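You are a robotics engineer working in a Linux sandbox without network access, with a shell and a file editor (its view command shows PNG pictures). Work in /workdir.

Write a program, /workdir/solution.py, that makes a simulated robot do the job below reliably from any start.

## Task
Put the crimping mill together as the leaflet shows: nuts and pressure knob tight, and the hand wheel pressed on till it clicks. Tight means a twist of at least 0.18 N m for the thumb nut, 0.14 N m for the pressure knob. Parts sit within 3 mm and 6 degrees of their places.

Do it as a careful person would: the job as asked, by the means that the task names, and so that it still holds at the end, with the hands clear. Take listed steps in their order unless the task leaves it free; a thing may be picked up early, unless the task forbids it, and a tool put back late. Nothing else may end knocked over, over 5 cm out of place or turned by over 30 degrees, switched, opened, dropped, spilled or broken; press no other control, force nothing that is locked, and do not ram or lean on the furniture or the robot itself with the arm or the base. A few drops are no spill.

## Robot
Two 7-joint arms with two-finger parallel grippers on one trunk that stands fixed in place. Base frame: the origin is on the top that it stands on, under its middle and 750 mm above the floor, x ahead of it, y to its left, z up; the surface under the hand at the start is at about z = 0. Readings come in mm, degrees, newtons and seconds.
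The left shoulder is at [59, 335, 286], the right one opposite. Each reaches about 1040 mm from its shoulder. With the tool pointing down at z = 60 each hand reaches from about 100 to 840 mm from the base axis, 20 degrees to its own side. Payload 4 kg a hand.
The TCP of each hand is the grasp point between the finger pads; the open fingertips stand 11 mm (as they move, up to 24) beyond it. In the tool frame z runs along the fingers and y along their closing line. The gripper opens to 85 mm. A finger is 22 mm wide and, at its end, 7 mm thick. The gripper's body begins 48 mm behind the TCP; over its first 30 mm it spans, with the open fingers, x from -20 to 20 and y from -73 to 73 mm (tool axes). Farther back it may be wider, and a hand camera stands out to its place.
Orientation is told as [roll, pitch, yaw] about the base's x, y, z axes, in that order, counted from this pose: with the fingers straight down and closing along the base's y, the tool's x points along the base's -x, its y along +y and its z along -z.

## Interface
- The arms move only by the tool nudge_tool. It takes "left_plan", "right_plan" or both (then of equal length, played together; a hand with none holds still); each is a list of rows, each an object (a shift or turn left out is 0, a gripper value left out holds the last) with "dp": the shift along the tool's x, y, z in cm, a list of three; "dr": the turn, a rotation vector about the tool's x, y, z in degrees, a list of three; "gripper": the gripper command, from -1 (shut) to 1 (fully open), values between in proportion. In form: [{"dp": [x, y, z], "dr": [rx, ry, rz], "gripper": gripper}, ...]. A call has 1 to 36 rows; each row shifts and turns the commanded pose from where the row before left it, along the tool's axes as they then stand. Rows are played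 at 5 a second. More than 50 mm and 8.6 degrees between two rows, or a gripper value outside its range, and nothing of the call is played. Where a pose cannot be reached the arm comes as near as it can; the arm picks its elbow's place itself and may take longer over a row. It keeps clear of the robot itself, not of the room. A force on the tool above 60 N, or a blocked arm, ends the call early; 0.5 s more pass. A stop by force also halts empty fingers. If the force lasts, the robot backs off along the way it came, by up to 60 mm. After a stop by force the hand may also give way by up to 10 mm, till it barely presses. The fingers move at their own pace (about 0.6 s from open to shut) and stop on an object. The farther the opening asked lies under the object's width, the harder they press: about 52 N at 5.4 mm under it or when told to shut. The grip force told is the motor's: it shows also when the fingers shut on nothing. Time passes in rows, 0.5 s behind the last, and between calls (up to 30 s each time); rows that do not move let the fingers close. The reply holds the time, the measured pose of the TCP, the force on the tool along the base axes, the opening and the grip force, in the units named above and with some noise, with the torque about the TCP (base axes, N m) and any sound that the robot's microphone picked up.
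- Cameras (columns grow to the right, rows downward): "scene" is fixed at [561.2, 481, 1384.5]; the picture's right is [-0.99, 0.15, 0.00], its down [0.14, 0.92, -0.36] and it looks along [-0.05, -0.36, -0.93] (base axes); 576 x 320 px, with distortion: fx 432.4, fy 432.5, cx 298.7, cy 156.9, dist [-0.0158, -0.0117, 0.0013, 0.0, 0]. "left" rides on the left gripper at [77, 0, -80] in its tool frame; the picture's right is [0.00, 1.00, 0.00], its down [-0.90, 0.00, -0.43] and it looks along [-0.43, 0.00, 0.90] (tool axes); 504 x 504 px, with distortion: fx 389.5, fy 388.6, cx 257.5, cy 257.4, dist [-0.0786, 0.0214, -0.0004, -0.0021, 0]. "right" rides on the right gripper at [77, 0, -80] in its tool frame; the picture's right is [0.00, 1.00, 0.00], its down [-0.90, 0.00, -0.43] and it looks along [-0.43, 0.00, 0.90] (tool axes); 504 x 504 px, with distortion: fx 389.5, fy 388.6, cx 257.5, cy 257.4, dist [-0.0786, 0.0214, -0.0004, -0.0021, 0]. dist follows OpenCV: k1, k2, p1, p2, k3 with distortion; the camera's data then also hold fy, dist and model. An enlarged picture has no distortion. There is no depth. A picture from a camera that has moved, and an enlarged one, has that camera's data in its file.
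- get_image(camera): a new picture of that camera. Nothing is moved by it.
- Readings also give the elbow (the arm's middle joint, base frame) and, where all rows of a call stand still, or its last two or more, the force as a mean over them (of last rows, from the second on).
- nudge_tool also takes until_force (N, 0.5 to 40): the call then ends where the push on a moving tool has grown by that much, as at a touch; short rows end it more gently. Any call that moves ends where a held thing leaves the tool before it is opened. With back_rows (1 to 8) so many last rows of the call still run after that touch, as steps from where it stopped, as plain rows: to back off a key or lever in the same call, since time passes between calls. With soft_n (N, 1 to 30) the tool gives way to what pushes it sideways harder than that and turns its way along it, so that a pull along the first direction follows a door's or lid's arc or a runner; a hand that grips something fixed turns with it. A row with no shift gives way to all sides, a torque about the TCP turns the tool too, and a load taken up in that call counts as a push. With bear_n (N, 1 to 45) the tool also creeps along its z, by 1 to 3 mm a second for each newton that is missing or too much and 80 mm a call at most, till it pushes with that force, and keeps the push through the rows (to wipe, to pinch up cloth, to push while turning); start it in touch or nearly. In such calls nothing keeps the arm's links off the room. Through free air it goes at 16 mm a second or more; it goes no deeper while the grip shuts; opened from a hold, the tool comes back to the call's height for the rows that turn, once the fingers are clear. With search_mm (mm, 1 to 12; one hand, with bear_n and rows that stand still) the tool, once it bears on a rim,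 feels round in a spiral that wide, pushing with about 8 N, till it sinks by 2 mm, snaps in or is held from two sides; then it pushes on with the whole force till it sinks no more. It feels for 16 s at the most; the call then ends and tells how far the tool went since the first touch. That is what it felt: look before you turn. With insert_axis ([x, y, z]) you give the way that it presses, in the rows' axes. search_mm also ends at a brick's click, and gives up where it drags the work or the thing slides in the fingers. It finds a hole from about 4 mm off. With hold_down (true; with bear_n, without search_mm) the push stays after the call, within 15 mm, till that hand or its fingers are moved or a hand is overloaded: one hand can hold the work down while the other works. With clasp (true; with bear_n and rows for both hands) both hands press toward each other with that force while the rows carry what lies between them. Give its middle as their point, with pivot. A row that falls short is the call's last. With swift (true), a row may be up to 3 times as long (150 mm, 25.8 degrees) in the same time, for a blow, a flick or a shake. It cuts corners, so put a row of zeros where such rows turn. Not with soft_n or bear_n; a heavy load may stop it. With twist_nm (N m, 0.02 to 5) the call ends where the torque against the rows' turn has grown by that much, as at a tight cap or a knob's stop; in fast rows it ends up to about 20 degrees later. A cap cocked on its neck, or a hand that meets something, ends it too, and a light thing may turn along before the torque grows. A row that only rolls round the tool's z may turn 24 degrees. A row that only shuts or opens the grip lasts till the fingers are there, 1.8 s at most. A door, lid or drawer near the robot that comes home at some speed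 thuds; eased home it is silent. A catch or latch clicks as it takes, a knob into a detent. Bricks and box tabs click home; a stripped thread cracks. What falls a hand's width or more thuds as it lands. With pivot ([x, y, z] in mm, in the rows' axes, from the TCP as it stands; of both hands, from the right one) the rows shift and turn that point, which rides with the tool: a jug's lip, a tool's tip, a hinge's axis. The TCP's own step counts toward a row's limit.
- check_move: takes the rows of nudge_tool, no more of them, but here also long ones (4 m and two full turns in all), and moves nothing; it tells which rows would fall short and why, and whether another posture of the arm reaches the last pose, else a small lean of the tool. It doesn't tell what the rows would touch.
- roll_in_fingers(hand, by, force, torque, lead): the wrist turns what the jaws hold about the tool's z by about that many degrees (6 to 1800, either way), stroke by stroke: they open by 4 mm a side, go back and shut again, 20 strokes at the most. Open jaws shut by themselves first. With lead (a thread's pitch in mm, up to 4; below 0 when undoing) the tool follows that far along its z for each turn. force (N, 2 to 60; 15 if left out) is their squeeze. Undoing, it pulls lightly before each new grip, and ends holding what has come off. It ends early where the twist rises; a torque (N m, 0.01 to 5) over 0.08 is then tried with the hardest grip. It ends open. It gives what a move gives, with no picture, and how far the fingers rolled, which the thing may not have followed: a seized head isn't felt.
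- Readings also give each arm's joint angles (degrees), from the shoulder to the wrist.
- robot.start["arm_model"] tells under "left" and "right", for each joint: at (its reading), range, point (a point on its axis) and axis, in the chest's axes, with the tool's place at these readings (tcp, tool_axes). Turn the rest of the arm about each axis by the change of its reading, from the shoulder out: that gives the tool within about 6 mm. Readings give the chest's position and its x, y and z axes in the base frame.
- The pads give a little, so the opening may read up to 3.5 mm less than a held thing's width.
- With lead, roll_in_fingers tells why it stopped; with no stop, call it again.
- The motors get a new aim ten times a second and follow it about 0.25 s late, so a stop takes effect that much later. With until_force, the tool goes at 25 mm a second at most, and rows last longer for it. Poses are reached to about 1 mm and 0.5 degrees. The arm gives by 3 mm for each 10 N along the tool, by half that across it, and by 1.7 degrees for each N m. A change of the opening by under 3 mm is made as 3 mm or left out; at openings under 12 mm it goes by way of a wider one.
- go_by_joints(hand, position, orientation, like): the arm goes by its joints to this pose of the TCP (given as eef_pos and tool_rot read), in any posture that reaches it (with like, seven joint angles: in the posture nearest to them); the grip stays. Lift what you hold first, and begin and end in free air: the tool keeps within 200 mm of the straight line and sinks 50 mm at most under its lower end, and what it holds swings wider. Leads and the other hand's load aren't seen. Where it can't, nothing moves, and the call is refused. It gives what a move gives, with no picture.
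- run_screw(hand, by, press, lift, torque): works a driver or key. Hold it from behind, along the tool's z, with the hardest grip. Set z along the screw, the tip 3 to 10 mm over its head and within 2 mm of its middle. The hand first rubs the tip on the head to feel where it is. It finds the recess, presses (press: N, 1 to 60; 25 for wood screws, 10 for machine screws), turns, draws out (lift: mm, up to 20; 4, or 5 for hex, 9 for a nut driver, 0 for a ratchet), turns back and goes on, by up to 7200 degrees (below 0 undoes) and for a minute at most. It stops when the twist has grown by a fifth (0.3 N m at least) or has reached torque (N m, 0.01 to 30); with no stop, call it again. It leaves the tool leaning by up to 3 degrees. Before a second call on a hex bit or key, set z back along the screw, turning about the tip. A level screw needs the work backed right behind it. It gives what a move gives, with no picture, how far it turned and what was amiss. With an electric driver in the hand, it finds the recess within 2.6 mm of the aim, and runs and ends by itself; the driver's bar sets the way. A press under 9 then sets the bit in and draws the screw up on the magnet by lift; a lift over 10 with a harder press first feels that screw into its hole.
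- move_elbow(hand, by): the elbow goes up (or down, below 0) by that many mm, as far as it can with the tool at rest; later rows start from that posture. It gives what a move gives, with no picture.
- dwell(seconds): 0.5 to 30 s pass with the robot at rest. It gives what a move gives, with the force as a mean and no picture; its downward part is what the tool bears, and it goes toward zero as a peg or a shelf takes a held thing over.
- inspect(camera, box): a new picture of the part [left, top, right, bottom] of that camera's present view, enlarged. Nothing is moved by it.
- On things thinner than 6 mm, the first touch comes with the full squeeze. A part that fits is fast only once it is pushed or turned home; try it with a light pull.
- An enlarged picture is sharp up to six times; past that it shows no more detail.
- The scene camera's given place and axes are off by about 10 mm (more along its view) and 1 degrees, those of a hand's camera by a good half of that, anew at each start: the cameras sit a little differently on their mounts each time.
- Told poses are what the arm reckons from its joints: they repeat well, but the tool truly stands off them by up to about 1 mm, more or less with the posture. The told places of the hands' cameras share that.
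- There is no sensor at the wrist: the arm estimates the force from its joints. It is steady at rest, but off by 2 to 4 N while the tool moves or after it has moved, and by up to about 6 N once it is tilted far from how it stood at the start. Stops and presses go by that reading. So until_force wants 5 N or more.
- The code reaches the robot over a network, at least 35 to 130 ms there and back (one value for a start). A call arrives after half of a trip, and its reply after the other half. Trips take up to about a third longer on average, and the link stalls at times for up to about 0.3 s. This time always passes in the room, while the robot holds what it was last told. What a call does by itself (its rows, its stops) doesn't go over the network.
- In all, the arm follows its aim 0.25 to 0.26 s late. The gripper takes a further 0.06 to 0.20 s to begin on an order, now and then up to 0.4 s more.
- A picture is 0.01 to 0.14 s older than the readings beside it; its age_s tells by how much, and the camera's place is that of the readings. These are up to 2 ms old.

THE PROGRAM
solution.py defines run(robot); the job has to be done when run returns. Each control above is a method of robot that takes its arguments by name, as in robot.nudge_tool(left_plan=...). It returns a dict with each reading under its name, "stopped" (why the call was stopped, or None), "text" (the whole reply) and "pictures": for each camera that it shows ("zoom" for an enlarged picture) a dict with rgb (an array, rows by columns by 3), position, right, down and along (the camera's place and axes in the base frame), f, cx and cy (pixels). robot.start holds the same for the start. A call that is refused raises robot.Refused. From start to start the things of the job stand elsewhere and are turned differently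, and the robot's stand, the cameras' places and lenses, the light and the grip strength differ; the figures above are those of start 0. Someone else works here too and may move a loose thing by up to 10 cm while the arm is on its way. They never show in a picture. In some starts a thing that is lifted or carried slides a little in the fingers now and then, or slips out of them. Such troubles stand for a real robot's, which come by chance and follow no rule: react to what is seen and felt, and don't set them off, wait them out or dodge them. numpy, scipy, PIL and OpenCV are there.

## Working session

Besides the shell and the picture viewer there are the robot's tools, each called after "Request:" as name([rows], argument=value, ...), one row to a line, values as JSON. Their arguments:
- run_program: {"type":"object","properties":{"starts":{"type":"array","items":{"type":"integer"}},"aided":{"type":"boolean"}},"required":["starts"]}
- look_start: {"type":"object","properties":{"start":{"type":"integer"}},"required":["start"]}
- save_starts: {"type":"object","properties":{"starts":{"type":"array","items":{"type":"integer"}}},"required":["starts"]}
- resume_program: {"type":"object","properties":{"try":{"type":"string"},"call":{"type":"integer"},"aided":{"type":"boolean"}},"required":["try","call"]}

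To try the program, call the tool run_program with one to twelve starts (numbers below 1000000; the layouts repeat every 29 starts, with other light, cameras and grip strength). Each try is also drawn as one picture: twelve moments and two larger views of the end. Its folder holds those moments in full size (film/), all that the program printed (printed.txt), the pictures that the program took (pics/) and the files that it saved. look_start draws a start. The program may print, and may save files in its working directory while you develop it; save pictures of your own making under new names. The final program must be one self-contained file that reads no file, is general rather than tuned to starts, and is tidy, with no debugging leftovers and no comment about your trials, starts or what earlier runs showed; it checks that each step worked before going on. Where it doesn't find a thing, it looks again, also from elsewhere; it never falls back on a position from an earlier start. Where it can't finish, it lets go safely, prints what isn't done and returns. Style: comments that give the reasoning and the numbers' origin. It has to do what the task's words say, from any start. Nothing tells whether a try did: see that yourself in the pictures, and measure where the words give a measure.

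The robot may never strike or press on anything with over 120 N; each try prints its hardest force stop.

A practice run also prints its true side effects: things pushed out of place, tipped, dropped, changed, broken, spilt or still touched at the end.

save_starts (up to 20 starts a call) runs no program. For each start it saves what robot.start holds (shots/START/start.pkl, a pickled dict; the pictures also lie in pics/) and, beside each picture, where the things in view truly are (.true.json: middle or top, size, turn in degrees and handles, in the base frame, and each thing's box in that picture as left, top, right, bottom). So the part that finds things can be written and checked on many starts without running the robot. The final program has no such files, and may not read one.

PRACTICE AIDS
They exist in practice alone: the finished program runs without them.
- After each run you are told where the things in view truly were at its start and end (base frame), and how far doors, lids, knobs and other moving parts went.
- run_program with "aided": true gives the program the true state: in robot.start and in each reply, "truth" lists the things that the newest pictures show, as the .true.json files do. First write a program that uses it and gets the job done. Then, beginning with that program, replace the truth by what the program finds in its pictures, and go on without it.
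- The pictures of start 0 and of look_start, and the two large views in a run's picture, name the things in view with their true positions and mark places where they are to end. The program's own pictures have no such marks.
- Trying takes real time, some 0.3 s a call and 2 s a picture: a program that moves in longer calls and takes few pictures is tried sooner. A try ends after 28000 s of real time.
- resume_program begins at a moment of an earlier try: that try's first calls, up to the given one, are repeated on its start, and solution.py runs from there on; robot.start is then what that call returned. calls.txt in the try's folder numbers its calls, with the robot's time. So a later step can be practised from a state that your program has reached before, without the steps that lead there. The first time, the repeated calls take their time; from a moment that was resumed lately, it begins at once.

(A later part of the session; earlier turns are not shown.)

```bash
cd /workdir/dev; cat m2_fit.py m3_arm.py
```

```text
# ---------------------------------------------------------------- matching shapes to pictures
class View:
    """An undistorted picture, the pose of its camera (x right, y down, z along) and what blocks its sight."""

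    def __init__(self, rgb, focal, centre, camera, blockers=()):
        self.rgb, self.focal, self.centre = rgb, focal, np.array(centre, float)
        self.camera, self.blockers = camera, list(blockers)
        self.size = np.array(rgb.shape[1::-1])
        # The root lifts the edges within black parts to the strength of those within pale ones.
        self.levels = [cv2.GaussianBlur(16 * np.sqrt(rgb.astype(np.float32) + 10), (0, 0), 0.9)]

    def white(self):
        """The colour of the table: that of the brighter ones among the pixels that have little colour."""
        pixels = self.rgb[::4, ::4].reshape(-1, 3).astype(np.float32)
        order = np.argsort(pixels.min(1) - 0.5 * np.ptp(pixels, axis=1))
        return np.median(pixels[order[-len(order) // 5:]], axis=0) + 1

    def level(self, n):
        while len(self.levels) <= n:
            self.levels.append(cv2.GaussianBlur(self.levels[-1], (0, 0), 0.8 * 2 ** (len(self.levels) - 1) * 1.7))
        return self.levels[n]

    def project(self, points):
        local = carry(inverse(self.camera), points)
        return self.focal * local[..., :2] / np.maximum(local[..., 2:], 1.0) + self.centre

    def ray(self, pixels):
        pixels = np.asarray(pixels, float)
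        local = np.concatenate([(pixels - self.centre) / self.focal, np.ones(pixels.shape[:-1] + (1,))], -1)
        return local @ self.camera[:3, :3].T

    def on_plane(self, pixels, height):
        ray, eye = self.ray(pixels), self.camera[:3, 3]
        return eye + ray * (height - eye[2]) / np.minimum(ray[..., 2:], -1e-3)

    def scale_at(self, point):
        """Pixels for each mm at this point."""
        return self.focal / max(carry(inverse(self.camera), point)[2], 1.0)

    def shows(self, points, others=(), border=4):
        pixels = self.project(points)
        seen = ((pixels > border) & (pixels < self.size - border)).all(1)
        for shape, pose in [*self.blockers, *others]:
            back = inverse(pose)
            seen[seen] = shape.entry(carry(back, self.camera[:3, 3]), carry(back, points[seen]), 0.4) >= 1
        return seen

    def edges_of(self, shape, pose, others=()):
        """The shape's edge points that this view shows (own axes) and the edges' normals in the picture."""
        points, tangents = shape.edges_from(carry(inverse(pose), self.camera[:3, 3]))
        seen = self.shows(carry(pose, points), others)
        points, tangents = points[seen], tangents[seen]
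        along = unit(self.project(carry(pose, points + 0.1 * tangents)) - self.project(carry(pose, points)))
        return points, np.c_[-along[:, 1], along[:, 0]]

    def steps_across(self, pixels, normals, reach):
        """The four strongest steps in colour within reach px across each edge point: (offsets, strengths)."""
        level = int(np.clip(np.log2(reach / 6), 0, 3))
        stride, count = 2.0 ** level, int(np.ceil(reach / 2 ** level)) + 2
        offsets = np.arange(-count, count + 1) * stride
        line = pixels[:, None] + offsets[None, :, None] * normals[:, None]
        along = np.c_[normals[:, 1], -normals[:, 0]][:, None] * stride
        profile = sum(cv2.remap(self.level(level), (line + k * along).astype(np.float32), None, cv2.INTER_LINEAR,
                                borderMode=cv2.BORDER_REPLICATE) for k in (-1.5, 0, 1.5)) / 3
        slope = np.linalg.norm(profile[:, 2:] - profile[:, :-2], axis=2) / 2
        before, here, after = slope[:, :-2], slope[:, 1:-1], slope[:, 2:]
        strength = np.where((here >= before) & (here > after), here, 0)
        place = offsets[2:-2] + stride * np.clip((after - before) / (2 * (2 * here - before - after) + 1e-6), -1, 1)
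        best = np.argsort(-strength, axis=1)[:, :4]
        return np.take_along_axis(place, best, 1), np.take_along_axis(strength, best, 1)


FAINT, PLAIN = 1.2, 6.0     # slopes of the lifted picture: what grain gives, and what a plain edge gives at least


class Fit:
    """A pose that was matched; support is the share of the edges in view that lie on a step in colour."""

    def __init__(self, pose, support, count, information):
        self.pose, self.support, self.count, self.information = pose, support, count, information


def fit_edges(shape, pose, views, reach, spread, others=(), expected=None):
    """Moves the shape till its edges lie on the pictures' edges, from within reach mm.

    spread is how far the pose may well lie from the expected one: mm and degrees, in that pose's axes,
    or a 6 x 6 information matrix. A seventh unknown lets the shape swell or shrink by some 0.2 mm, as rounded
    edges and glare make it seem to; else that would pass for a change of its distance.
    """
    expected = pose if expected is None else expected
    prior = np.eye(7) / 0.2 ** 2
    prior[:6, :6] = spread if np.ndim(spread) == 2 else np.diag(1 / np.square(np.array(spread, float)))
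    scales = [view.scale_at(pose[:3, 3]) for view in views]
    reaches = [reach]
    while reaches[-1] * max(scales) > 3:
        reaches.append(reaches[-1] / 2)
    information, agreeing, count, swell = prior * 0, 0.0, 0, 0.0
    for reach in reaches + reaches[-1:]:
        found = []
        for view, scale in zip(views, scales):
            points, normals = view.edges_of(shape, pose, others)
            if len(points):
                outward = (points - shape.middle) / shape.radius
                pixels, window = view.project(carry(pose, points + swell * outward)), max(reach * scale, 2.5)
                found.append((view, points, outward, normals, pixels, window, *view.steps_across(pixels, normals, window)))
        if not found:
            return Fit(pose, 0.0, 0, information[:6, :6])
        for _ in range(3):
            information, pull, agreeing, count = np.zeros((7, 7)), np.zeros(7), 0.0, 0
            for view, points, outward, normals, pixels, window, places, strengths in found:
                to_camera = inverse(view.camera) @ pose
                local = carry(to_camera, points + swell * outward)
                now = view.focal * local[:, :2] / local[:, 2:] + view.centre
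                misses = places - ((now - pixels) * normals).sum(1)[:, None]
                # Steps beyond the plain strength count a little more, so that an outline wins over its shadow.
                sure = np.clip((strengths - FAINT) / (PLAIN - FAINT), 0, 1)
                liking = sure * np.maximum(strengths / PLAIN, 1) ** 0.3 * np.exp(-2 * (misses / window) ** 2)
                pick = np.arange(len(points)), liking.argmax(1)
                miss = misses[pick]
                weight = sure[pick] / (1 + (miss / (0.3 * window)) ** 2) ** 2
                # Neighbouring points share their errors, so each counts as if it were 0.5 windows off.
                weight /= (0.5 * window) ** 2
                push = np.c_[normals, -(normals * local[:, :2]).sum(1) / local[:, 2]] * view.focal / local[:, 2:]
                push = push @ to_camera[:3, :3]
                slopes = np.c_[push, np.cross(points, push) * np.pi / 180, (push * outward).sum(1)]
                information += slopes.T @ (slopes * weight[:, None])
                pull += slopes.T @ (weight * miss)
                allowed = max(1.2, 0.2 * view.focal / local[:, 2].mean())
                agreeing += (np.sqrt(sure) * (np.abs(misses) < allowed)).max(1).sum()
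                count += len(points)
            step = np.linalg.solve(information + prior, pull - prior @ np.r_[twist_of(inverse(expected) @ pose), swell])
            pose, swell = pose @ small_move(step[:6]), swell + step[6]
    return Fit(pose, agreeing / count, count, information[:6, :6])


# ---------------------------------------------------------------- the arms
UPPER_ARM, FOREARM, WRIST = 421.0, 314.4, 309.5     # from the arm model; WRIST is from the wrist's middle to the TCP
FINGERS_DOWN = turn(EY, 180)
NOMINAL_MOUNT = shift(77, 0, -79.7) @ turn(EZ, 90) @ turn(EX, -25.49)
ROW_TURN = 7.8      # degrees; a row may turn 8.6, and the first one also makes up for the arm's lag


class Trouble(Exception):
    """A step did not work; the text tells what was seen or felt."""


class Link:
    """The robot and its latest readings."""

    def __init__(self, robot):
        self.robot, self.readings = robot, dict(robot.start)

    def call(self, control, **arguments):
        try:
            reply = getattr(self.robot, control)(**arguments)
        except self.robot.Refused as refusal:
            raise Trouble(f"{control} was refused: {refusal}") from refusal
        self.readings.update(reply)
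        return reply


def wrist_of(poses):
    return poses[..., :3, 3] - WRIST * poses[..., :3, 2]


def dot(a, b):
    return (a * b).sum(-1)


def wrist_roll(poses, forearms):
    """The angle of the last joint: that of the tool's -y from the wrist's bending axis."""
    z, back = poses[..., :3, 2], -poses[..., :3, 1]
    hinge = unit(np.cross(forearms, z))
    return np.degrees(np.arctan2(dot(np.cross(hinge, back), z), dot(hinge, back)))


def beyond(value, easy, most):
    """A cost that is 0 as far as easy, 2 at most, and endless past it."""
    share = (value - easy) / (most - easy)
    return np.where(share > 1, np.inf, 2 * np.maximum(share, 0) ** 2)


class Hand:
    """One arm with its gripper and its camera."""

    def __init__(self, link, side):
        self.link, self.side, self.outward = link, side, 1 if side == "left" else -1
        points = link.readings["arm_model"][side]["point"]
        self.shoulder = np.add(link.readings["chest position"], (*points[0][:2], points[1][2]))
        self.lens = link.readings["pictures"][side]
        self.mount = np.eye(4)      # by which the camera sits off its told pose
        self.offset = np.zeros(3)   # from the told TCP to the one that follows from the camera's steadier pose
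        self.aim = self.pose        # the commanded pose, from which the rows count
        self.load, self.load_pose = None, None      # the thing in the fingers and its pose in the tool's axes
        # At rest the hand stands beside its own shoulder, clear of all that the other one does.
        self.rest = shift(self.shoulder + (210, 250 * self.outward, 60)) @ turn(EZ, 180 + 50 * self.outward) @ FINGERS_DOWN

    def reading(self, name):
        return np.array(self.link.readings[f"{self.side}_{name}"], float)

    @property
    def pose(self):
        pose = shift(self.reading("eef_pos") + self.offset)
        pose[:3, :3] = Rotation.from_euler("xyz", self.reading("tool_rot"), degrees=True).as_matrix()
        return pose @ FINGERS_DOWN

    @property
    def opening(self):
        return float(self.reading("width"))

    def outline(self):
        """Points all over the hand and what it holds, in the tool's axes."""
        points = hand_shape(round(self.opening)).skin
        return np.vstack([points, carry(self.load_pose, self.load.kind.shape.skin)]) if self.load else points

    # -------- reach
    def forearms(self, wrists):
        """The forearm's direction for each place of the wrist, with the elbow on top."""
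        line = wrists - self.shoulder
        length = np.clip(np.linalg.norm(line, axis=-1, keepdims=True), 200, UPPER_ARM + FOREARM - 1)
        ahead = unit(line)
        along = (UPPER_ARM ** 2 - FOREARM ** 2 + length ** 2) / (2 * length)
        return unit((length - along) * ahead - np.sqrt(UPPER_ARM ** 2 - along ** 2) * unit(EZ - ahead[..., 2:] * ahead))

    def strain(self, poses):
        """What it costs to hold each pose; endless where a joint is at its end or the other arm is too near."""
        wrists = wrist_of(poses)
        forearms, z = self.forearms(wrists), poses[..., :3, 2]
        length = np.linalg.norm(wrists - self.shoulder, axis=-1)
        bend = np.degrees(np.arccos(np.clip(dot(forearms, z), -1, 1)))
        elbow_axis = unit(np.cross(EZ, wrists - self.shoulder))
        twist = np.degrees(np.arccos(np.clip(dot(unit(np.cross(forearms, z)), elbow_axis), -1, 1)))
        across = -np.minimum(self.outward * wrists[..., 1], self.outward * poses[..., 1, 3])
        # The elbow's range leaves 245 to 735 mm; the wrist bends by 117 degrees and rolls by 175. A straight wrist
        # is kept away from, since the joints before and behind it then spin.
        return (beyond(length, 670, 728) + beyond(-length, -320, -262) + beyond(bend, 95, 112) + beyond(-bend, -30, -12)
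                + beyond(twist, 70, 115) + beyond(np.abs(wrist_roll(poses, forearms)), 125, 166)
                + beyond(across, 150, 340))

    def way_to(self, goal, relief):
        """Poses from here to the goal, over all that stands between; the wrist rolls the way that its stop leaves open."""
        start = self.aim
        share = np.linspace(0, 1, 81)[:, None]
        wrists = wrist_of(start) + share * (wrist_of(goal) - wrist_of(start))
        line = wrists - self.shoulder
        least = min(290, *np.linalg.norm(line[[0, -1]], axis=1))
        flat = np.maximum(np.linalg.norm(line[:, :2], axis=1), np.sqrt(np.maximum(least ** 2 - line[:, 2] ** 2, 0)))
        wrists[:, :2] = self.shoulder[:2] + unit(line[:, :2]) * flat[:, None]
        z = unit(start[:3, 2] + share * (goal[:3, 2] - start[:3, 2]))
        forearms = self.forearms(wrists)
        true_roll = wrist_roll(start, unit(wrist_of(start) - self.reading("elbow")))
        first = true_roll + wrap(wrist_roll(start, forearms[0]) - true_roll)
        rolls = first + share[:, 0] * (wrist_roll(goal, forearms[-1]) - first)
        poses = np.array([upright(np.cross(axis, forearm), axis, wrist + WRIST * axis) @ turn(EZ, roll)
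                          for wrist, axis, forearm, roll in zip(wrists, z, forearms, rolls)])
        outline = self.outline()
        heights = poses[:, 2, 3] + [max(0, relief.lift(carry(pose, outline), 12) + 12) for pose in poses]
        for _ in range(400):    # pulls the way tight over what it has to clear
            heights[1:-1] = np.maximum(heights[1:-1], (heights[:-2] + heights[2:]) / 2)
        poses[:, 2, 3] = heights
        kept = [poses[0]]
        for pose, following in zip(poses[1:], poses[2:]):
            distance, angle = apart(kept[-1], following)
            if distance > 35 or angle > ROW_TURN:
                kept.append(pose)
        way = [start]
        for pose in (*kept, poses[-1], goal):
            if max(apart(way[-1], pose)) > 0.01:
                way += steps_between(way[-1], pose, 36)
        return way[1:]

    # -------- motion
    def nudge(self, rows, **options):
        return self.link.call("nudge_tool", **{f"{self.side}_plan": rows}, **options)

    def follow(self, poses, **options):
        """Goes through the poses; returns why the robot stopped, or None."""
        for first in range(0, len(poses), 35):
            part = poses[first:first + 35]
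            twists = [twist_of(inverse(a) @ b) for a, b in zip([self.aim, *part], part)]
            reply = self.nudge([{"dp": (t[:3] / 10).tolist(), "dr": t[3:].tolist()} for t in twists] + [{}], **options)
            # The joints stick anywhere within half a mm of their aim, so only what lasts of a miss is made up for.
            distance, angle = apart(part[-1], self.pose)
            trusted = distance < 1.5 and angle < 1 and not reply["stopped"]
            self.aim = part[-1] @ small_move(twist_of(inverse(part[-1]) @ self.pose) / 4) if trusted else self.pose
            if reply["stopped"]:
                return reply["stopped"]
        return None

    def glide(self, goal, stride=20.0, **options):
        """Goes straight to the goal in rows of stride mm at most; returns why the robot stopped, or None."""
        return self.follow(steps_between(self.aim, goal, stride), **options)

    def travel(self, goal, relief):
        """Goes to the goal through free air."""
        for _ in range(3):
            stopped = self.follow(self.way_to(goal, relief))
            if stopped:
                raise Trouble(f"the {self.side} hand was stopped on its way: {stopped}")
            distance, angle = apart(self.pose, goal)
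            if distance < 3 and angle < 1.5:
                return
            self.raise_elbow()
        raise Trouble(f"the {self.side} hand stays {distance:.0f} mm and {angle:.0f} degrees short of its goal")

    def raise_elbow(self):
        self.link.call("move_elbow", hand=self.side, by=300)
        self.aim = self.pose

    def open_to(self, opening):
        self.nudge([{"gripper": float(np.clip(opening / 42.5 - 1, -1, 1))}])

    # -------- sight
    def look(self, point=None, field=None):
        """A picture of all that the camera sees, or enlarged on a field (mm) round a point."""
        size = np.array(self.lens["rgb"].shape[1::-1])
        middle, half = size / 2, size / 2
        if point is not None:
            local = carry(inverse(self.pose @ NOMINAL_MOUNT @ self.mount), point)
            slope = local[:2] / max(local[2], 1)
            bent = 1 + self.lens["dist"][0] * min(slope @ slope, 1)
            half = np.clip(self.lens["f"] * field / 2 / max(local[2], 1), size / 12, size / 2)
            middle = np.clip((self.lens["cx"], self.lens["cy"]) + self.lens["f"] * slope * bent, half, size - half)
        return self.picture(np.r_[middle - half, middle + half])

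    def panorama(self):
        """All that the camera sees at twice the sharpness, joined from four enlarged quarters."""
        size = np.array(self.lens["rgb"].shape[1::-1])
        tiles = [self.picture(np.r_[corner, corner + 0.54 * size]) for corner in 0.46 * size * np.array(list(np.ndindex(2, 2)))]
        focal, whole = 2 * self.lens["f"], tuple(2 * size + 40)
        centre, total, weights = np.array(whole) / 2, 0.0, 1e-6
        for tile in tiles:
            scale = focal / tile.focal
            move = np.c_[scale * np.eye(2), centre - scale * tile.centre]
            fade = np.outer(*(np.minimum(np.arange(n), np.arange(n)[::-1]) for n in tile.size[::-1])).astype(np.float32)
            weight = cv2.warpAffine(fade, move, whole)[..., None] + 1e-3 * cv2.warpAffine(
                np.ones_like(fade), move, whole, borderValue=1e-2)[..., None]
            total += weight * cv2.warpAffine(tile.rgb, move, whole, borderMode=cv2.BORDER_REPLICATE)
            weights += weight
        view = View(np.rint(total / weights).astype(np.uint8), focal, centre, tiles[0].camera, tiles[0].blockers)
        view.told = tiles[0].told
        return view

    def picture(self, box):
        picture = self.link.call("inspect", camera=self.side, box=[int(round(v)) for v in box])["pictures"]["zoom"]
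        told = upright(picture["down"], picture["along"], picture["position"])
        tool = told @ inverse(NOMINAL_MOUNT)
        change = tool[:3, 3] - self.pose[:3, 3]
        self.offset, self.aim = self.offset + change, shift(change) @ self.aim
        view = View(picture["rgb"], picture["f"], (picture["cx"], picture["cy"]), told @ self.mount,
                    [(hand_shape(round(self.opening), False), tool)])
        view.told, view.tool = told, tool
        return view


def steps_between(start, goal, stride):
    twist = twist_of(inverse(start) @ goal)
    count = int(np.ceil(max(np.linalg.norm(twist[:3]) / stride, np.linalg.norm(twist[3:]) / ROW_TURN, 1e-6)))
    return [start @ small_move(twist * (n + 1) / count) for n in range(count)]
```

```bash
cd /workdir/dev; cat m4_plan.py m5_find.py m6_room.py
```

```text
# ---------------------------------------------------------------- planning grips
class Relief:
    """The height of all that stands on the table, in cells of 1 mm."""

    CORNER, SIZE = np.array([-200, -950]), np.array([1400, 1900])

    def __init__(self, things, ground):
        heights = np.full(self.SIZE, ground, np.float32)
        for thing in things:
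            (x, y), patch = relief_patch(thing.kind.shape, tuple(thing.pose.round(4).ravel()))
            part = heights[x:x + patch.shape[0], y:y + patch.shape[1]]
            np.maximum(part, patch, out=part)
        self.grown = {0: heights}

    @classmethod
    def cells(cls, points):
        return np.clip(np.rint(points[..., :2]).astype(int) - cls.CORNER, 0, cls.SIZE - 1)

    def heights(self, points, room=0):
        """The greatest height within room mm of each point."""
        if room not in self.grown:
            self.grown[room] = cv2.dilate(self.grown[0], cv2.getStructuringElement(cv2.MORPH_ELLIPSE, (2 * room + 1,) * 2))
        return self.grown[room][tuple(self.cells(points).T)]

    def lift(self, points, room=0):
        """How far the points have to rise to be clear of everything within room mm; below 0 where they are."""
        return float((self.heights(points, room) - points[:, 2]).max())


@functools.lru_cache(64)
def relief_patch(shape, pose):
    """The heights of a shape at a pose (16 numbers), found by rays from far above, and the first cell of them."""
    pose, far = np.reshape(pose, (4, 4)), 1e6
    cells = Relief.cells(carry(pose, shape.skin))
    low, high = np.maximum(cells.min(0) - 2, 0), np.minimum(cells.max(0) + 3, Relief.SIZE)
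    x, y = np.mgrid[low[0]:high[0], low[1]:high[1]]
    feet, back = np.c_[np.c_[x.ravel(), y.ravel()] + Relief.CORNER, np.zeros(x.size)], inverse(pose)
    entry = shape.entry(carry(back, (*pose[:2, 3], far)), carry(back, feet), 0.0)
    return low, (far * (1 - entry)).reshape(x.shape).astype(np.float32)


APPROACH_SLACK, RELEASE_SLACK = 9, 4    # by how much the fingers stand wider than the part, before and after the grip
TIP_GAP = 0.8                           # between the finger tips and what lies under them
STEEPEST = 56                           # degrees of tilt; beyond, the gripper's body comes down on the table
LEAST_HOLD = 0.2


@functools.cache
def finger_sweep(width, slack):
    """Points all over the hand, both shut on this width and opened by the slack."""
    return np.vstack([hand_shape(round(width + slack)).skin, hand_shape(round(width), False).skin])


def tilt_of(poses):
    return np.degrees(np.arccos(np.clip(-poses[..., 2, 2], -1, 1)))


def drawn_back(tool, relief, points, spare=0.0):
    """The tool's pose, slid up between its pads till the points are clear but for spare mm; None if they never are."""
    up = unit(EZ - tool[2, 1] * tool[:3, 1])
    for _ in range(3):
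        lift = relief.lift(carry(tool, points)) + TIP_GAP - spare
        if lift < 0.05:
            return tool
        tool = shift(up * lift / up[2]) @ tool
    return None


def cramped(tool, relief, points):
    """A cost for what stands within 4 mm beside the hand."""
    return min(1.5, 0.3 * max(0.0, relief.lift(carry(tool, points), 4)))


def grips_on(kind, pose, relief):
    """All grips on a part that lies at this pose: (faces, the tool's pose in the part's axes, cost)."""
    grips = []
    for faces in kind.faces:
        if abs((pose @ faces.axes)[2, 1]) > 0.65:
            continue
        points = finger_sweep(faces.width, APPROACH_SLACK)
        for angle, flip in itertools.product(range(0, 360, 10), (0, 180)):
            grip = faces.axes @ turn(EY, angle) @ turn(EZ, flip)
            tilt = tilt_of(pose @ grip)
            if tilt > STEEPEST:
                continue
            bite = carry(inverse(grip), faces.patch)[:, 2].max() + 2.5
            tool = drawn_back(pose @ grip @ shift(0, 0, bite - finger_tip(faces.width)), relief, points)
            if tool is not None and faces.hold(inverse(pose) @ tool) >= LEAST_HOLD:
                grips.append((faces, inverse(pose) @ tool, 0.03 * tilt + cramped(tool, relief, points)))
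    return grips


class Plan:
    """How a part is moved: by which hand and grip, to which pose, and how far short of that it is let go.

    seat is that pose in the frame's axes, or None if the part is only set down to be taken afresh.
    """

    def __init__(self, hand, faces, grip, target, seat, drop, cost):
        self.hand, self.faces, self.grip, self.target = hand, faces, grip, target
        self.seat, self.drop, self.cost = seat, drop, cost


def plans_for(kind, pose, grips, targets, hands, relief):
    """Yields ways to bring a part from its pose to one of the targets (pose, seat), roughly the cheapest first.

    hands holds what each hand costs in itself.
    """
    if not grips or not targets:
        return
    seated = targets[0][1] is not None
    held = np.array([grip for _, grip, _ in grips])
    taken, placed = pose @ held, np.array([target for target, _ in targets])[None] @ held[:, None]
    lean = tilt_of(placed)
    # A thread is turned about the tool's own axis, so nut and knob must be held along theirs.
    steepest = 2 if seated and kind.round_about == 2 else STEEPEST
    fits = np.array([faces.fits or not seated for faces, _, _ in grips])[:, None]
    common = np.array([cost + 4 * (1 - faces.hold(grip)) for faces, grip, cost in grips])[:, None]
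    common = np.where(fits & (lean < steepest), common + 0.05 * lean, np.inf)
    above = shift(0, 0, 20 + kind.entry * seated)
    costs = np.array([common + extra + 0.002 * apart_in_turn(hand.pose, taken)[:, None]
                      + np.maximum(hand.strain(taken), hand.strain(shift(0, 0, 50) @ taken))[:, None]
                      + np.maximum(hand.strain(placed), hand.strain(above @ placed)) for hand, extra in hands.items()])
    for index in np.argsort(costs, axis=None):
        if not np.isfinite(costs.flat[index]):
            return
        h, g, t = np.unravel_index(index, costs.shape)
        (faces, grip, _), (target, seat) = grips[g], targets[t]
        points, allowed = finger_sweep(faces.width, RELEASE_SLACK), kind.drop * seated
        tool = drawn_back(target @ grip, relief, points, allowed)
        if tool is None:
            continue
        shallower = inverse(target) @ tool
        hold = faces.hold(shallower)
        if hold < LEAST_HOLD or relief.lift(carry(pose @ shallower, finger_sweep(faces.width, APPROACH_SLACK))) > 0:
            continue
        drop = float(np.clip(relief.lift(carry(tool, points)) + TIP_GAP, 0, allowed))
        more = 4 * (faces.hold(grip) - hold) + 0.03 * drop + cramped(shift(0, 0, drop) @ tool, relief, points) * (not seated)
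        yield costs.flat[index], Plan(list(hands)[h], faces, shallower, target, seat, drop, costs.flat[index] + more)


def cheapest(plans):
    """The best of plans that come with a rising lower bound of their cost; None if there is none."""
    best = None
    for bound, plan in plans:
        if best and bound >= best.cost:
            break
        if not best or plan.cost < best.cost:
            best = plan
    return best


# ---------------------------------------------------------------- searching pictures
def between(value, low, high, slack):
    """1 from low to high, falling to 0 within the slack."""
    return np.clip(1 + np.minimum(value - low, high - value) / slack, 0, 1)


def likeness(view, rgb, colour):
    """How well pixels of a view fit a colour, 0 to 1."""
    hue, chroma, light = cv2.split(cv2.cvtColor(rgb.astype(np.float32) / view.white, cv2.COLOR_RGB2HSV))
    hues, chromas, lights = COLOURS[colour]
    fits = between(chroma, *chromas, 0.1) * between(light, *lights, 0.12)
    return fits * between(wrap(hue - np.mean(hues)), -np.ptp(hues) / 2, np.ptp(hues) / 2, 8) if hues else fits


# Hue in degrees, saturation, and brightness as a share of the table's.
COLOURS = {"crimson": ((330, 355), (0.3, 0.9), (0.2, 2)), "red": ((357, 375), (0.55, 1), (0.3, 2)),
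           "brass": ((25, 58), (0.5, 1), (0.15, 2)), "teal": ((155, 195), (0.15, 0.6), (0.4, 2)),
           "blue": ((195, 230), (0.3, 1), (0.1, 2)), "black": (None, (0, 0.45), (0, 0.4)),
           "pale": (None, (0, 0.2), (0.6, 2)), "steel": (None, (0, 0.25), (0.15, 2)), "grey": (None, (0, 0.2), (0.4, 1))}
BEARINGS = 12   # into so many directions the edges are sorted


class Chart:
    """A view redrawn on a level plane: a layer of edges for each direction, and last one of a colour."""

    def __init__(self, view, centre, half, height, cell, colour):
        self.eye, self.height, self.cell = view.camera[:3, 3], height, cell
        self.corner, size = np.array(centre[:2]) - half, int(2 * half / cell) + 1
        x, y = self.corner[:, None, None] + cell * np.mgrid[:size, :size]
        pixels = view.project(np.dstack([x, y, np.full(x.shape, height)])).astype(np.float32)
        coarse = cell * view.scale_at((*centre[:2], height))
        level = int(np.clip(np.log2(coarse * 1.1), 0, 3))
        flat = cv2.remap(view.level(level), pixels, None, cv2.INTER_LINEAR, borderMode=cv2.BORDER_REPLICATE)
        along_x, along_y = (cv2.Sobel(flat, -1, *order, scale=1 / 8) for order in ((0, 1), (1, 0)))
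        doubled = ((along_x + 1j * along_y) ** 2).sum(2)
        strength, across = np.sqrt(np.abs(doubled)).astype(np.float32), np.angle(doubled) / 2
        step = np.dstack([np.sin(across), np.cos(across)]).astype(np.float32)
        grid = np.dstack(np.mgrid[:size, :size][::-1]).astype(np.float32)
        crest = np.all([strength >= 0.9 * cv2.remap(strength, grid + side * step, None, cv2.INTER_LINEAR) for side in SIDES], 0)
        inside = ((pixels > 2) & (pixels < view.size - 2)).all(2)
        sure = np.sqrt(np.clip((strength - FAINT) / (PLAIN - FAINT), 0, 1)) * crest * inside
        layers = []
        for direction in np.arange(BEARINGS) * np.pi / BEARINGS:
            edges = (sure * np.maximum(np.cos(2 * (across - direction)), 0) ** 3).astype(np.float32)
            layers.append(np.maximum(edges, 0.7 * cv2.dilate(edges, np.ones((3, 3)))))
        tint = likeness(view, cv2.remap(view.rgb, pixels, None, cv2.INTER_LINEAR), colour) * inside
        self.layers = (255 * np.array(layers + [tint])).astype(np.uint8)

    def cells(self, points):
        """Where points of the room show on the chart, in cells."""
        on_plane = self.eye + (points - self.eye) * (self.height - self.eye[2]) / (points[:, 2:] - self.eye[2])
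        return (on_plane[:, :2] - self.corner) / self.cell

    def scores(self, shape, pose, reach):
        """How well the shape matches at each shift of up to reach cells from the pose."""
        eye = carry(inverse(pose), self.eye)
        points, tangents, faces = shape.sketch(tuple(np.rint(unit(eye - shape.middle) * 8)))
        cells = self.cells(carry(pose, points))
        along = self.cells(carry(pose, points + tangents)) - cells
        directions = np.rint(np.arctan2(along[:, 0], -along[:, 1]) * BEARINGS / np.pi).astype(int) % BEARINGS
        windows = np.lib.stride_tricks.sliding_window_view(self.layers, (2 * reach + 1,) * 2, axis=(1, 2))

        def mean(layers, cells):
            x, y = np.clip(np.rint(cells).astype(int) - reach, 0, windows.shape[1] - 1).T
            return windows[layers, x, y].sum(0, np.uint16) / (255 * len(cells))

        return mean(directions, cells) * (0.2 + 0.8 * mean(-1, self.cells(carry(pose, faces))))


def search(view, kind, rests, centre, reach, count=1, allowed=None):
    """The best poses of a thing whose middle lies within reach mm of the centre: [(score, pose)].

    rests are the ways that it may lie, as poses over the origin; each is tried at all headings.
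    """
    cell = max(1.0, kind.radius / 40)
    height = np.mean([carry(rest, kind.middle)[2] for rest in rests])
    chart = Chart(view, centre, reach + 1.8 * kind.radius + 10, height, cell, kind.colour)
    # A template holds only as far as the parallax of the thing's height stays within a cell or two.
    span = min(reach, 2 * cell * (chart.eye[2] - height) / max(height, 15))
    steps = np.linspace(-1, 1, 2 * int(np.ceil(reach / span)) + 1)[1::2] * reach
    span = int(np.ceil(reach / len(steps) / cell))
    found = []
    for x, y in itertools.product(centre[0] + steps, centre[1] + steps):
        for rest in rests:
            period = kind.period(rest)
            for yaw in np.linspace(0, period, max(1, int(np.radians(period) * kind.radius / (2.5 * cell))), endpoint=False):
                pose = shift(x, y, 0) @ turn(EZ, yaw) @ rest
                if allowed and not allowed(pose):
                    continue
                scores = chart.scores(kind.shape, pose, span)
                best = np.unravel_index(scores.argmax(), scores.shape)
                found.append((scores[best], shift(*(np.array(best) - span) * cell, 0) @ pose))
    kept = []
    for score, pose in sorted(found, key=lambda entry: -entry[0]):
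        if all(kind.unlike(pose, other) for _, other in kept):
            kept.append((score, pose))
            if len(kept) == count:
                break
    return kept


# ---------------------------------------------------------------- what is known of the room
def levelled(pose):
    return upright(pose[:3, 1], EZ, pose[:3, 3])


def information_about(axes, spread):
    """A spread (mm, degrees) that holds in these axes, given in a part's own, as an information matrix for the part."""
    back = axes[:3, :3].T
    lever = np.cross(np.eye(3), axes[:3, 3]).T * np.pi / 180
    change = np.block([[back, back @ lever], [np.zeros((3, 3)), back]])
    return change.T @ np.diag(1 / np.square(np.array(spread, float))) @ change


TALLEST = 255.0     # the leaflet's height; till that is found, the hands stay above it


class Room:
    """The two hands and all that they have seen."""

    def __init__(self, robot):
        self.link = Link(robot)
        self.hands = [Hand(self.link, side) for side in ("left", "right")]
        self.frame, self.scenery, self.parts = None, [], []

    def standing(self, *without):
        """All things that no hand holds, but for these."""
        held = [hand.load for hand in self.hands]
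        return [thing for thing in (self.frame, *self.scenery, *self.parts)
                if thing and thing not in held and thing not in without]

    def relief(self, *without):
        known = any(thing.kind is LEAFLET for thing in self.scenery)
        return Relief(self.standing(*without), self.frame.pose[2, 3] if known else TALLEST)

    def around(self, thing, pose=None):
        """The shapes and poses of what stands near enough to hide some of a thing."""
        middle = carry(thing.pose if pose is None else pose, thing.kind.middle)
        near = [(other.kind.shape, other.pose) for other in self.standing(thing)
                if np.linalg.norm(other.middle - middle) < other.kind.radius + thing.kind.radius + 30]
        return near + [(hand.load.kind.shape, hand.pose @ hand.load_pose) for hand in self.hands
                       if hand.load and hand.load is not thing]

    def move_frame(self, pose):
        self.frame.pose = pose
        for thing in self.parts:
            if thing.seat is not None:
                thing.pose = pose @ thing.seat

    def other(self, hand):
        return self.hands[1 - self.hands.index(hand)]

    def make_way_for(self, hand):
        idle = self.other(hand)
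        if apart(idle.pose, idle.rest)[0] > 20:
            idle.travel(idle.rest, self.relief())

    def viewpoints(self, hand, point, distances, steepest=30):
        """Poses of the tool, within easy reach, that have the point in the middle of the picture: (poses, costs)."""
        tilts = [np.eye(4)] + [turn(turn(EZ, way)[:3, 0], tilt) for tilt in range(15, steepest + 1, 15) for way in range(0, 360, 45)]
        turns = np.array([tilt @ turn(EZ, yaw) @ FINGERS_DOWN for tilt in tilts for yaw in range(0, 360, 20)])
        poses = np.array([shift(point - carry(pose @ NOMINAL_MOUNT, distance * EZ)) @ pose
                          for distance in distances for pose in turns])
        costs, relief, outline = hand.strain(poses), self.relief(), hand.outline()[::3]
        usable = [n for n in np.flatnonzero(costs < 2) if relief.lift(carry(poses[n], outline), 12) < -15]
        return poses[usable], costs[usable]

    def hand_for(self, point):
        return min(self.hands, key=lambda hand: np.linalg.norm(hand.shoulder - point))

    def go_over(self, hand, point, distance, unlike=None):
        """Aims the camera at a point from as straight above as the arm allows, or from beside an earlier view."""
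        self.make_way_for(hand)
        poses, costs = self.viewpoints(hand, point, (distance, distance + 50))
        if not len(poses):
            raise Trouble(f"the {hand.side} camera can't be aimed at {np.round(point)}")
        sights = (poses @ NOMINAL_MOUNT)[:, :3, 2]
        costs = costs + 12 * (1 + sights[:, 2]) + 0.004 * apart_in_turn(hand.pose, poses)
        if unlike:
            costs += 8 * np.maximum(0.45 - np.linalg.norm(sights - unlike.camera[:3, 2], axis=1), 0)
        hand.travel(poses[costs.argmin()], self.relief())

    def calibrate(self, hand):
        """Finds how the camera truly sits on the hand: seen from all sides, the frame must stand at one place."""
        self.make_way_for(hand)
        poses, costs = self.viewpoints(hand, self.frame.middle, (280,))
        steep = (poses @ NOMINAL_MOUNT)[:, 2, 2] < -0.65
        poses, costs, chosen = poses[steep], costs[steep], []
        for _ in range(6):      # each one as unlike the others as can be, in its turn and in its tilt
            unlike = [0.15 * apart_in_turn(pose, poses) + 57 * np.linalg.norm(poses[:, 2, :3] - pose[2, :3], axis=1) for pose in chosen]
            chosen.append(poses[np.argmax(np.min(unlike, axis=0, initial=90) - 8 * costs)])
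        views = []
        for goal in sorted(chosen, key=lambda pose: hand.outward * -wrist_roll(pose, hand.forearms(wrist_of(pose)))):
            hand.travel(goal, self.relief())
            views.append(hand.look(self.frame.middle, 250))
        for reach in (12, 3):
            fits = [fit_edges(FRAME.shape, self.frame.pose, [view], reach, (10, 10, 10, 2, 2, 2)) for view in views]
            good = [(view, fit) for view, fit in zip(views, fits) if fit.support > 0.3]
            if len(good) < 3:
                raise Trouble(f"the {hand.side} camera shows the frame in only {len(good)} pictures")
            # Beside what the picture leaves open, the arm's told pose is off by about 0.3 mm and 0.1 degrees.
            weights = [np.linalg.cholesky(np.linalg.inv(np.linalg.inv(fit.information) + np.diag([0.09] * 3 + [0.01] * 3))).T
                       for _, fit in good]
            sights = [(view.told, inverse(view.camera) @ fit.pose) for view, fit in good]

            def misses(x):
                mount, back = small_move(x[:6]), inverse(self.frame.pose @ small_move(x[6:]))
                each = [weight @ twist_of(back @ told @ mount @ seen) for weight, (told, seen) in zip(weights, sights)]
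                return np.concatenate([*each, x[:6] / (6, 6, 6, 0.6, 0.6, 0.6)])

            found = least_squares(misses, np.r_[twist_of(hand.mount), np.zeros(6)], loss="soft_l1", f_scale=2).x
            hand.mount = small_move(found[:6])
            self.move_frame(levelled(self.frame.pose @ small_move(found[6:])))
            for view in views:
                view.camera = view.told @ hand.mount

    def sight_frame(self, views):
        """Takes the frame's pose afresh from these pictures."""
        fit = fit_edges(FRAME.shape, self.frame.pose, views, 4, (3, 3, 1, 0.1, 0.1, 2), self.around(self.frame),
                        levelled(self.frame.pose))
        if fit.support < 0.3:
            raise Trouble("the frame isn't seen where it stood")
        self.move_frame(fit.pose)
```

```bash
cd /workdir/dev; cat m7_job.py x_log.py x_col.py x_run.py dv.py build.py
```

```text
# ---------------------------------------------------------------- the job
HOVER = 5.0     # mm before a part would engage, where it is lined up by sight


class Job(Room):
    def free_seats(self, kind):
        taken = [thing.seat[:3, 3] for thing in self.parts if thing.kind is kind and thing.seat is not None]
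        return [seat for seat in kind.seats if all(np.linalg.norm(seat[:3, 3] - place) > 10 for place in taken)]

    def seat_targets(self, kind):
        return [(self.frame.pose @ seat @ twin, seat @ twin) for seat in self.free_seats(kind) for twin in kind.twins]

    def plan(self, thing, hands=None):
        relief = self.relief(thing)
        hands = {hand: np.linalg.norm(hand.pose[:2, 3] - thing.middle[:2]) / 600 for hand in hands or self.hands}
        grips = grips_on(thing.kind, thing.pose, relief)
        plan = cheapest(plans_for(thing.kind, thing.pose, grips, self.seat_targets(thing.kind), hands, relief))
        if not plan:
            raise Trouble(f"no grip brings the {thing.kind.name} to its seat")
        return plan

    # -------- taking
    def examine(self, thing, plan):
        """Takes the part's pose afresh, from two places just over it."""
        hand, relief = plan.hand, self.relief()
        ready = shift(0, 0, 45) @ thing.pose @ plan.grip
        # With the tool 60 mm back the camera is right over the part, which gives 25 degrees between the two sights.
        sides = [shift(0, 0, 10) @ ready @ shift(x, y, 0) for x, y in ((-60, 0), (-30, 50), (-30, -50), (50, 0), (0, 0))]
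        aside = next((pose for pose in sides if np.isfinite(hand.strain(pose))), ready)
        views = []
        for pose in (aside, ready):
            hand.travel(shift(0, 0, max(0, relief.lift(carry(pose, hand.outline()), 12) + 12)) @ pose, relief)
            views.append(hand.look(thing.middle, 2 * thing.kind.radius + 30))
        fit = fit_edges(thing.kind.shape, thing.pose, views, 4, (4, 4, 2, 5, 5, 5), self.around(thing))
        if fit.support < 0.3:
            raise Trouble(f"the {thing.kind.name} isn't seen where it lay")
        thing.pose = fit.pose

    def take(self, thing, plan):
        hand, faces = plan.hand, plan.faces
        goal = thing.pose @ plan.grip
        up = unit(EZ - goal[2, 1] * goal[:3, 1])
        hand.open_to(faces.width + APPROACH_SLACK)
        above = shift(up * (2 * min(thing.kind.radius, 15) + 10)) @ goal
        if hand.glide(above) or hand.glide(goal, 5, until_force=8):
            hand.glide(above)
            raise Trouble(f"the fingers met something on their way down to the {thing.kind.name}")
        hand.open_to(0)
        if not -4.5 < hand.opening - faces.width < 2:
            width = hand.opening
            hand.open_to(max(width, faces.width) + APPROACH_SLACK)
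            hand.glide(above)
            raise Trouble(f"the fingers shut to {width:.1f} mm on the {thing.kind.name}, which is {faces.width} mm wide")
        # The pads centre the part and square it with themselves.
        held = inverse(hand.pose) @ thing.pose
        axes = held @ faces.axes
        held = turned_about(held, swing(axes[:3, 1], np.sign(axes[1, 1]) * EY), axes[:3, 3])
        plan.taken = shift(0, -axes[1, 3], 0) @ held
        hand.load, hand.load_pose = thing, plan.taken
        hand.glide(above, 8)
        self.check_hold(hand, faces)

    def check_hold(self, hand, faces):
        if hand.opening < faces.width - 5:
            thing, hand.load = hand.load, None
            raise Trouble(f"the {thing.kind.name} has left the fingers")

    def sight_load(self, plan, views):
        """Takes afresh how the part sits in the fingers; the pads leave it free only to slide and turn between them."""
        hand = plan.hand
        thing, tool = hand.load, views[0].tool
        pads = inverse(plan.taken)
        pads[:3, 3] = plan.faces.axes[:3, 3]
        prior = information_about(pads, (0.4, 0.3, 0.6, 0.5, 1.0, 0.5))
        pose = tool @ hand.load_pose
        fit = fit_edges(thing.kind.shape, pose, views, 3, prior, self.around(thing, pose), tool @ plan.taken)
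        if fit.support < 0.3:
            raise Trouble(f"the {thing.kind.name} isn't seen in the fingers as it was taken")
        hand.load_pose = inverse(tool) @ fit.pose

    # -------- fitting
    def tool_for(self, hand, seat, short):
        """The tool's pose that holds its load so many mm short of the seat."""
        return self.frame.pose @ shift(hand.load.kind.way * short) @ seat @ inverse(hand.load_pose)

    def line_up(self, plan):
        """Brings the load before its seat and corrects by sight, with the load and the frame in the same pictures."""
        hand, kind = plan.hand, plan.hand.load.kind
        hand.travel(self.tool_for(hand, plan.seat, kind.entry + HOVER + 6), self.relief())
        for _ in range(4):
            self.check_hold(hand, plan.faces)
            middle = carry(hand.pose @ hand.load_pose, kind.middle)
            views = [hand.look(middle, 2 * kind.radius + 25), hand.look()]
            self.sight_load(plan, views)
            self.sight_frame(views)
            goal = self.tool_for(hand, plan.seat, kind.entry + HOVER)
            distance, angle = apart(hand.pose, goal)
            if distance < 1.2 and angle < 1:
                return
            hand.glide(goal, 8)

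    def lower_in(self, plan):
        hand = plan.hand
        self.line_up(plan)
        goal = self.tool_for(hand, plan.seat, plan.drop)
        before = self.tool_for(hand, plan.seat, hand.load.kind.entry + 2)
        stopped = hand.follow([before] + steps_between(before, goal, 4), until_force=8)
        for push in (10, 14, 18):
            short = hand.pose[2, 3] - goal[2, 3]
            print("lowered", hand.load.kind.name, stopped, round(short, 2), hand.reading("wrist_force"))
            if short < 1.2:
                return
            stopped = hand.glide(goal, 2, until_force=push)
        raise Trouble(f"the {hand.load.kind.name} stops {short:.1f} mm short")

    def let_go(self, plan):
        hand = plan.hand
        thing, hand.load = hand.load, None
        thing.pose = hand.pose @ hand.load_pose
        hand.open_to(plan.faces.width + RELEASE_SLACK)
        hand.glide(shift(0, 0, 35 + thing.kind.entry * 0.5) @ hand.aim, 10)
        return thing

    def confirm(self, thing, plan):
        hand = plan.hand
        thing.seat = plan.seat
        self.move_frame(self.frame.pose)
        hand.open_to(85)
        views = [hand.look(thing.middle, 2 * thing.kind.radius + 25), hand.look()]
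        self.sight_frame(views)
        fit = fit_edges(thing.kind.shape, thing.pose, views, 3, (0.5, 0.5, 3, 2, 2, 1), self.around(thing))
        print("seated", thing.kind.name, round(fit.support, 2), fit.count, twist_of(inverse(thing.pose) @ fit.pose).round(2))

    def fit_part(self, kind):
        thing = next(thing for thing in self.parts if thing.kind is kind and thing.seat is None)
        plan = self.plan(thing)
        self.make_way_for(plan.hand)
        self.examine(thing, plan)
        plan = self.plan(thing, [plan.hand])
        print(kind.name, plan.hand.side, "cost", round(plan.cost, 2), "drop", round(plan.drop, 1), "tilt",
              round(tilt_of(thing.pose @ plan.grip)), "lean", round(tilt_of(plan.target @ plan.grip)), "hold", round(plan.faces.hold(plan.grip), 2))
        self.take(thing, plan)
        self.lower_in(plan)
        self.let_go(plan)
        self.confirm(thing, plan)


# ---- development only: logging, overlays, state
import pickle, time, os, traceback, glob
np.set_printoptions(precision=2, suppress=True, linewidth=200)
_LOG = open("log.txt", "w")
_N = {"call": 0, "fit": 0, "t0": time.time()}
_print = print
def print(*a, **k):
    _print(*a, file=_LOG, **k); _LOG.flush()
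_call = Link.call
def _logged(self, control, **a):
    t = time.time()
    r = _call(self, control, **a)
    _N["call"] += 1
    if control != "inspect":
        side = a.get("hand") or ("left" if "left_plan" in a else "right")
        rows = a.get(side + "_plan", [])
        opts = {k: v for k, v in a.items() if not k.endswith("_plan") and k != "hand"}
        extra = [l for l in r["text"].split("\n") if not l.startswith(("left_", "right_", "chest", "time_s", "left joints", "right joints"))]
        print(f"   #{_N['call']} t={r.get('time_s')} real={time.time()-t:.1f} {control[:6]} {side[0]} n={len(rows)} {opts or ''} p={r.get(side+'_eef_pos')} r={r.get(side+'_tool_rot')} F={r.get(side+'_wrist_force')} M={r.get(side+'_moment')} w={r.get(side+'_width')} g={r.get(side+'_grip_force')} {(r['stopped'] or '')[:90]} {extra or ''}")
    return r
Link.call = _logged
_fit = fit_edges
_SAVE = {"on": True}
def fit_edges(shape, pose, views, reach, spread, others=(), expected=None):
    f = _fit(shape, pose, views, reach, spread, others, expected)
    if _SAVE["on"]:
        name = next((k.name for k in (*PARTS, FRAME, ROLLER_TRAY, YOKE_TRAY, LEAFLET) if k.shape is shape), "?")
        _N["fit"] += 1
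        print(f"      fit{_N['fit']} {name} sup={f.support:.2f} n={f.count} moved={twist_of(inverse(pose) @ f.pose)}")
        ims = []
        for v in views[:3]:
            im = np.ascontiguousarray(v.rgb.copy())
            for u in v.project(carry(f.pose, v.edges_of(shape, f.pose, others)[0])):
                cv2.circle(im, (int(u[0] * 16), int(u[1] * 16)), 12, (0, 255, 0), -1, cv2.LINE_AA, 4)
            ims.append(im)
        cv2.imwrite(f"fit{_N['fit']:03d}.jpg", np.hstack(ims)[:, :, ::-1], [1, 80])
    return f
KINDS = {k.name: k for k in (*PARTS, FRAME, ROLLER_TRAY, YOKE_TRAY, LEAFLET)}
def save_state(job, tag):
    th = lambda t: (t.kind.name, t.pose, t.seat)
    st = dict(frame=th(job.frame), scenery=[th(t) for t in job.scenery], parts=[th(t) for t in job.parts],
              hands=[(h.mount, h.offset, {k: v for k, v in h.lens.items()}) for h in job.hands], arm_model=job.link.readings["arm_model"])
    pickle.dump(st, open(f"state_{_N['call']}.pkl", "wb"))
    print(f"== state {tag} at call {_N['call']} real {time.time()-_N['t0']:.0f}")
def load_state(robot, path):
    st = pickle.load(open(path, "rb"))
    _N["call"] = int(path.split("_")[-1][:-4])
    class R:
        def __getattr__(s, n): return getattr(robot, n)
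    r = R(); r.start = dict(robot.start, arm_model=st["arm_model"], pictures={s: h[2] for s, h in zip(("left", "right"), st["hands"])})
    job = Job(r)
    def th(n, p, s):
        t = Thing(KINDS[n], p); t.seat = s; return t
    job.frame = th(*st["frame"]); job.scenery = [th(*t) for t in st["scenery"]]; job.parts = [th(*t) for t in st["parts"]]
    for h, (m, o, _) in zip(job.hands, st["hands"]): h.mount, h.offset = m, o
    return job
def thing_from_truth(t):
    k = KINDS[{"mill frame": "frame", "top yoke": "yoke"}.get(t["name"], t["name"])]
    R = turn(EZ, t["yaw"] + (-90 if k.round_about == 0 else 0))
    return Thing(k, shift(np.array(t["centre"]) - R[:3, :3] @ k.middle) @ R)
def run(robot):
    out = {"views": {}, "truth": {}}
    try:
        job = Job(robot); _SAVE["on"] = False
        def keep(tag, v):
            out["views"][tag] = dict(rgb=cv2.imencode(".png", v.rgb)[1], f=v.focal, c=v.centre, told=getattr(v, "told", v.camera), side=getattr(v, "side", None))
            for t in job.link.readings.get("truth", []) if not isinstance(job.link.readings.get("truth"), dict) else job.link.readings["truth"]["things"]:
                out["truth"][(t["name"], *np.round(np.array(t["centre"]) / 10))] = t
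            return v
        call = Link.call
        def spy(self, control, **a):
            r = call(self, control, **a)
            T = r.get("truth", [])
            for t in (T["things"] if isinstance(T, dict) else T): out["truth"][(t["name"], *np.round(np.array(t["centre"]) / 10))] = t
            return r
        Link.call = spy
        for hand in job.hands:
            hand.travel(hand.rest, job.relief()); hand.raise_elbow()
        p = job.link.call("get_image", camera="scene")["pictures"]["scene"]
        scene = keep("scene", View(p["rgb"], p["f"], (p["cx"], p["cy"]), upright(p["down"], p["along"], p["position"])))
        flat = [np.eye(4)]
        job.frame = Thing(FRAME, search(scene, FRAME, flat, (500, 0), 400)[0][1]); c = job.frame.pose[:3, 3]
        trays = []
        for s, P in search(scene, BARE_TRAY, flat, c, 400, 30):
            if np.linalg.norm(P[:3, 3] - c) > 200 and all(np.linalg.norm(P[:3, 3] - q) > 400 for q in trays): trays.append(P[:3, 3])
        trays = sorted(trays[:2], key=lambda q: -q[1]); out["trays"] = trays
        back = unit(np.cross(trays[1] - trays[0], EZ)); back *= -np.sign(back @ c)
        for n, (hand, q) in enumerate(zip(job.hands, trays)):
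            job.go_over(hand, q, 420); v = hand.panorama(); v.side = n; keep(f"tray{n}a", v)
            job.go_over(hand, q, 420, v); v = hand.panorama(); v.side = n; keep(f"tray{n}b", v)
        job.go_over(hand, c, 420); v = hand.panorama(); v.side = 1; keep("frame", v)
        f = fit_edges(FRAME.shape, search(v, FRAME, flat, c, 80)[0][1], [v], 8, (10, 10, 10, 2, 2, 10)); job.frame.pose = levelled(f.pose); c = job.frame.pose[:3, 3]
        q = c + 260 * back
        job.go_over(hand, q + 100 * EZ, 480); v = hand.look(); v.side = 1; keep("leaf", v)
        s, P = search(v, LEAFLET, flat, c + 220 * back, 120, 1, lambda P: angle_between(P[:3, 1], back) < 30)[0]
        g = fit_edges(LEAFLET.shape, P, [v], 10, (10, 10, 5, 1, 1, 5))
        job.scenery.append(Thing(LEAFLET, levelled(g.pose))); out["leaflet"] = g.pose
        for hand in job.hands[::-1]: job.calibrate(hand)
        out["mounts"] = [h.mount for h in job.hands]; out["frame"] = job.frame.pose
        _print("frame %.2f leaf %.2f %.2f real %.0f" % (f.support, s, g.support, time.time() - _N["t0"]))
    except Exception:
        print(traceback.format_exc()); _print(traceback.format_exc()[-400:])
    pickle.dump(out, open("survey.pkl", "wb"))
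def seed(job, robot):
    things = [thing_from_truth(t) for t in pickle.load(open("/workdir/dev/truth3.pkl", "rb"))]
    job.frame, job.parts = things[0], things[1:]
    s = pickle.load(open("/workdir/dev/seeds3.pkl", "rb"))
    job.parts += [Thing(NUT, s["nut2"]), Thing(KNOB, s["knob"]), Thing(WHEEL, s["wheel"])]
    flat = lambda p: upright(p[:3, 1], EZ, (*p[:2, 3], 0.5))
    job.scenery = [Thing(YOKE_TRAY, flat(s["ytray"])), Thing(ROLLER_TRAY, flat(s["rtray"])), Thing(LEAFLET, flat(s["leaf"]))]

def run(robot):
    try:
        job = Job(robot)
        seed(job, robot)
        for hand in job.hands:
            hand.travel(hand.rest, job.relief())
            hand.raise_elbow()
        for hand in job.hands[::-1]:
            job.calibrate(hand)
            print(hand.side, twist_of(hand.mount), twist_of(job.frame.pose))
        for kind in PARTS[:10]:
            for _ in kind.seats:
                save_state(job, kind.name)
                job.fit_part(kind)
        save_state(job, "end")
    except Exception:
        print(traceback.format_exc())
        _print(traceback.format_exc()[-600:])
import pickle,sys,glob,time
import numpy as np, cv2
from sheet import sheet
np.set_printoptions(precision=2,suppress=True,linewidth=170)
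def load(*names):
    for n in names:
        exec(compile(open(f'/workdir/dev/{n}.py').read(),n+'.py','exec'),globals())
def cam_of(p):
    C=np.eye(4); M=np.array([p['right'],p['down'],p['along']]).T
    U,_,V=np.linalg.svd(M); C[:3,:3]=U@V; C[:3,3]=p['position']; return C
def overlay(view,items,scale=1,others=()):
    im=cv2.resize(view.rgb,None,fx=scale,fy=scale,interpolation=cv2.INTER_CUBIC) if scale!=1 else view.rgb.copy()
    im=np.ascontiguousarray(im)
    for k,(sh,T) in enumerate(items):
        pts,_=view.edges_of(sh,T,others)
        for u in view.project(carry(T,pts)):
            u=(u+.5)*scale-.5
            cv2.circle(im,(int(round(u[0]*16)),int(round(u[1]*16))),14,[(0,255,0),(0,80,255),(255,255,0),(255,0,255)][k%4],-1,cv2.LINE_AA,4)
    return im
import sys,glob,os
os.chdir('/workdir/dev')
mods=sorted(glob.glob('m[0-8]_*.py'))
tail=sys.argv[1:] or ['m9_run.py']
open('/workdir/solution.py','w').write(''.join(open(m).read() for m in mods+tail).rstrip()+'\n')
```

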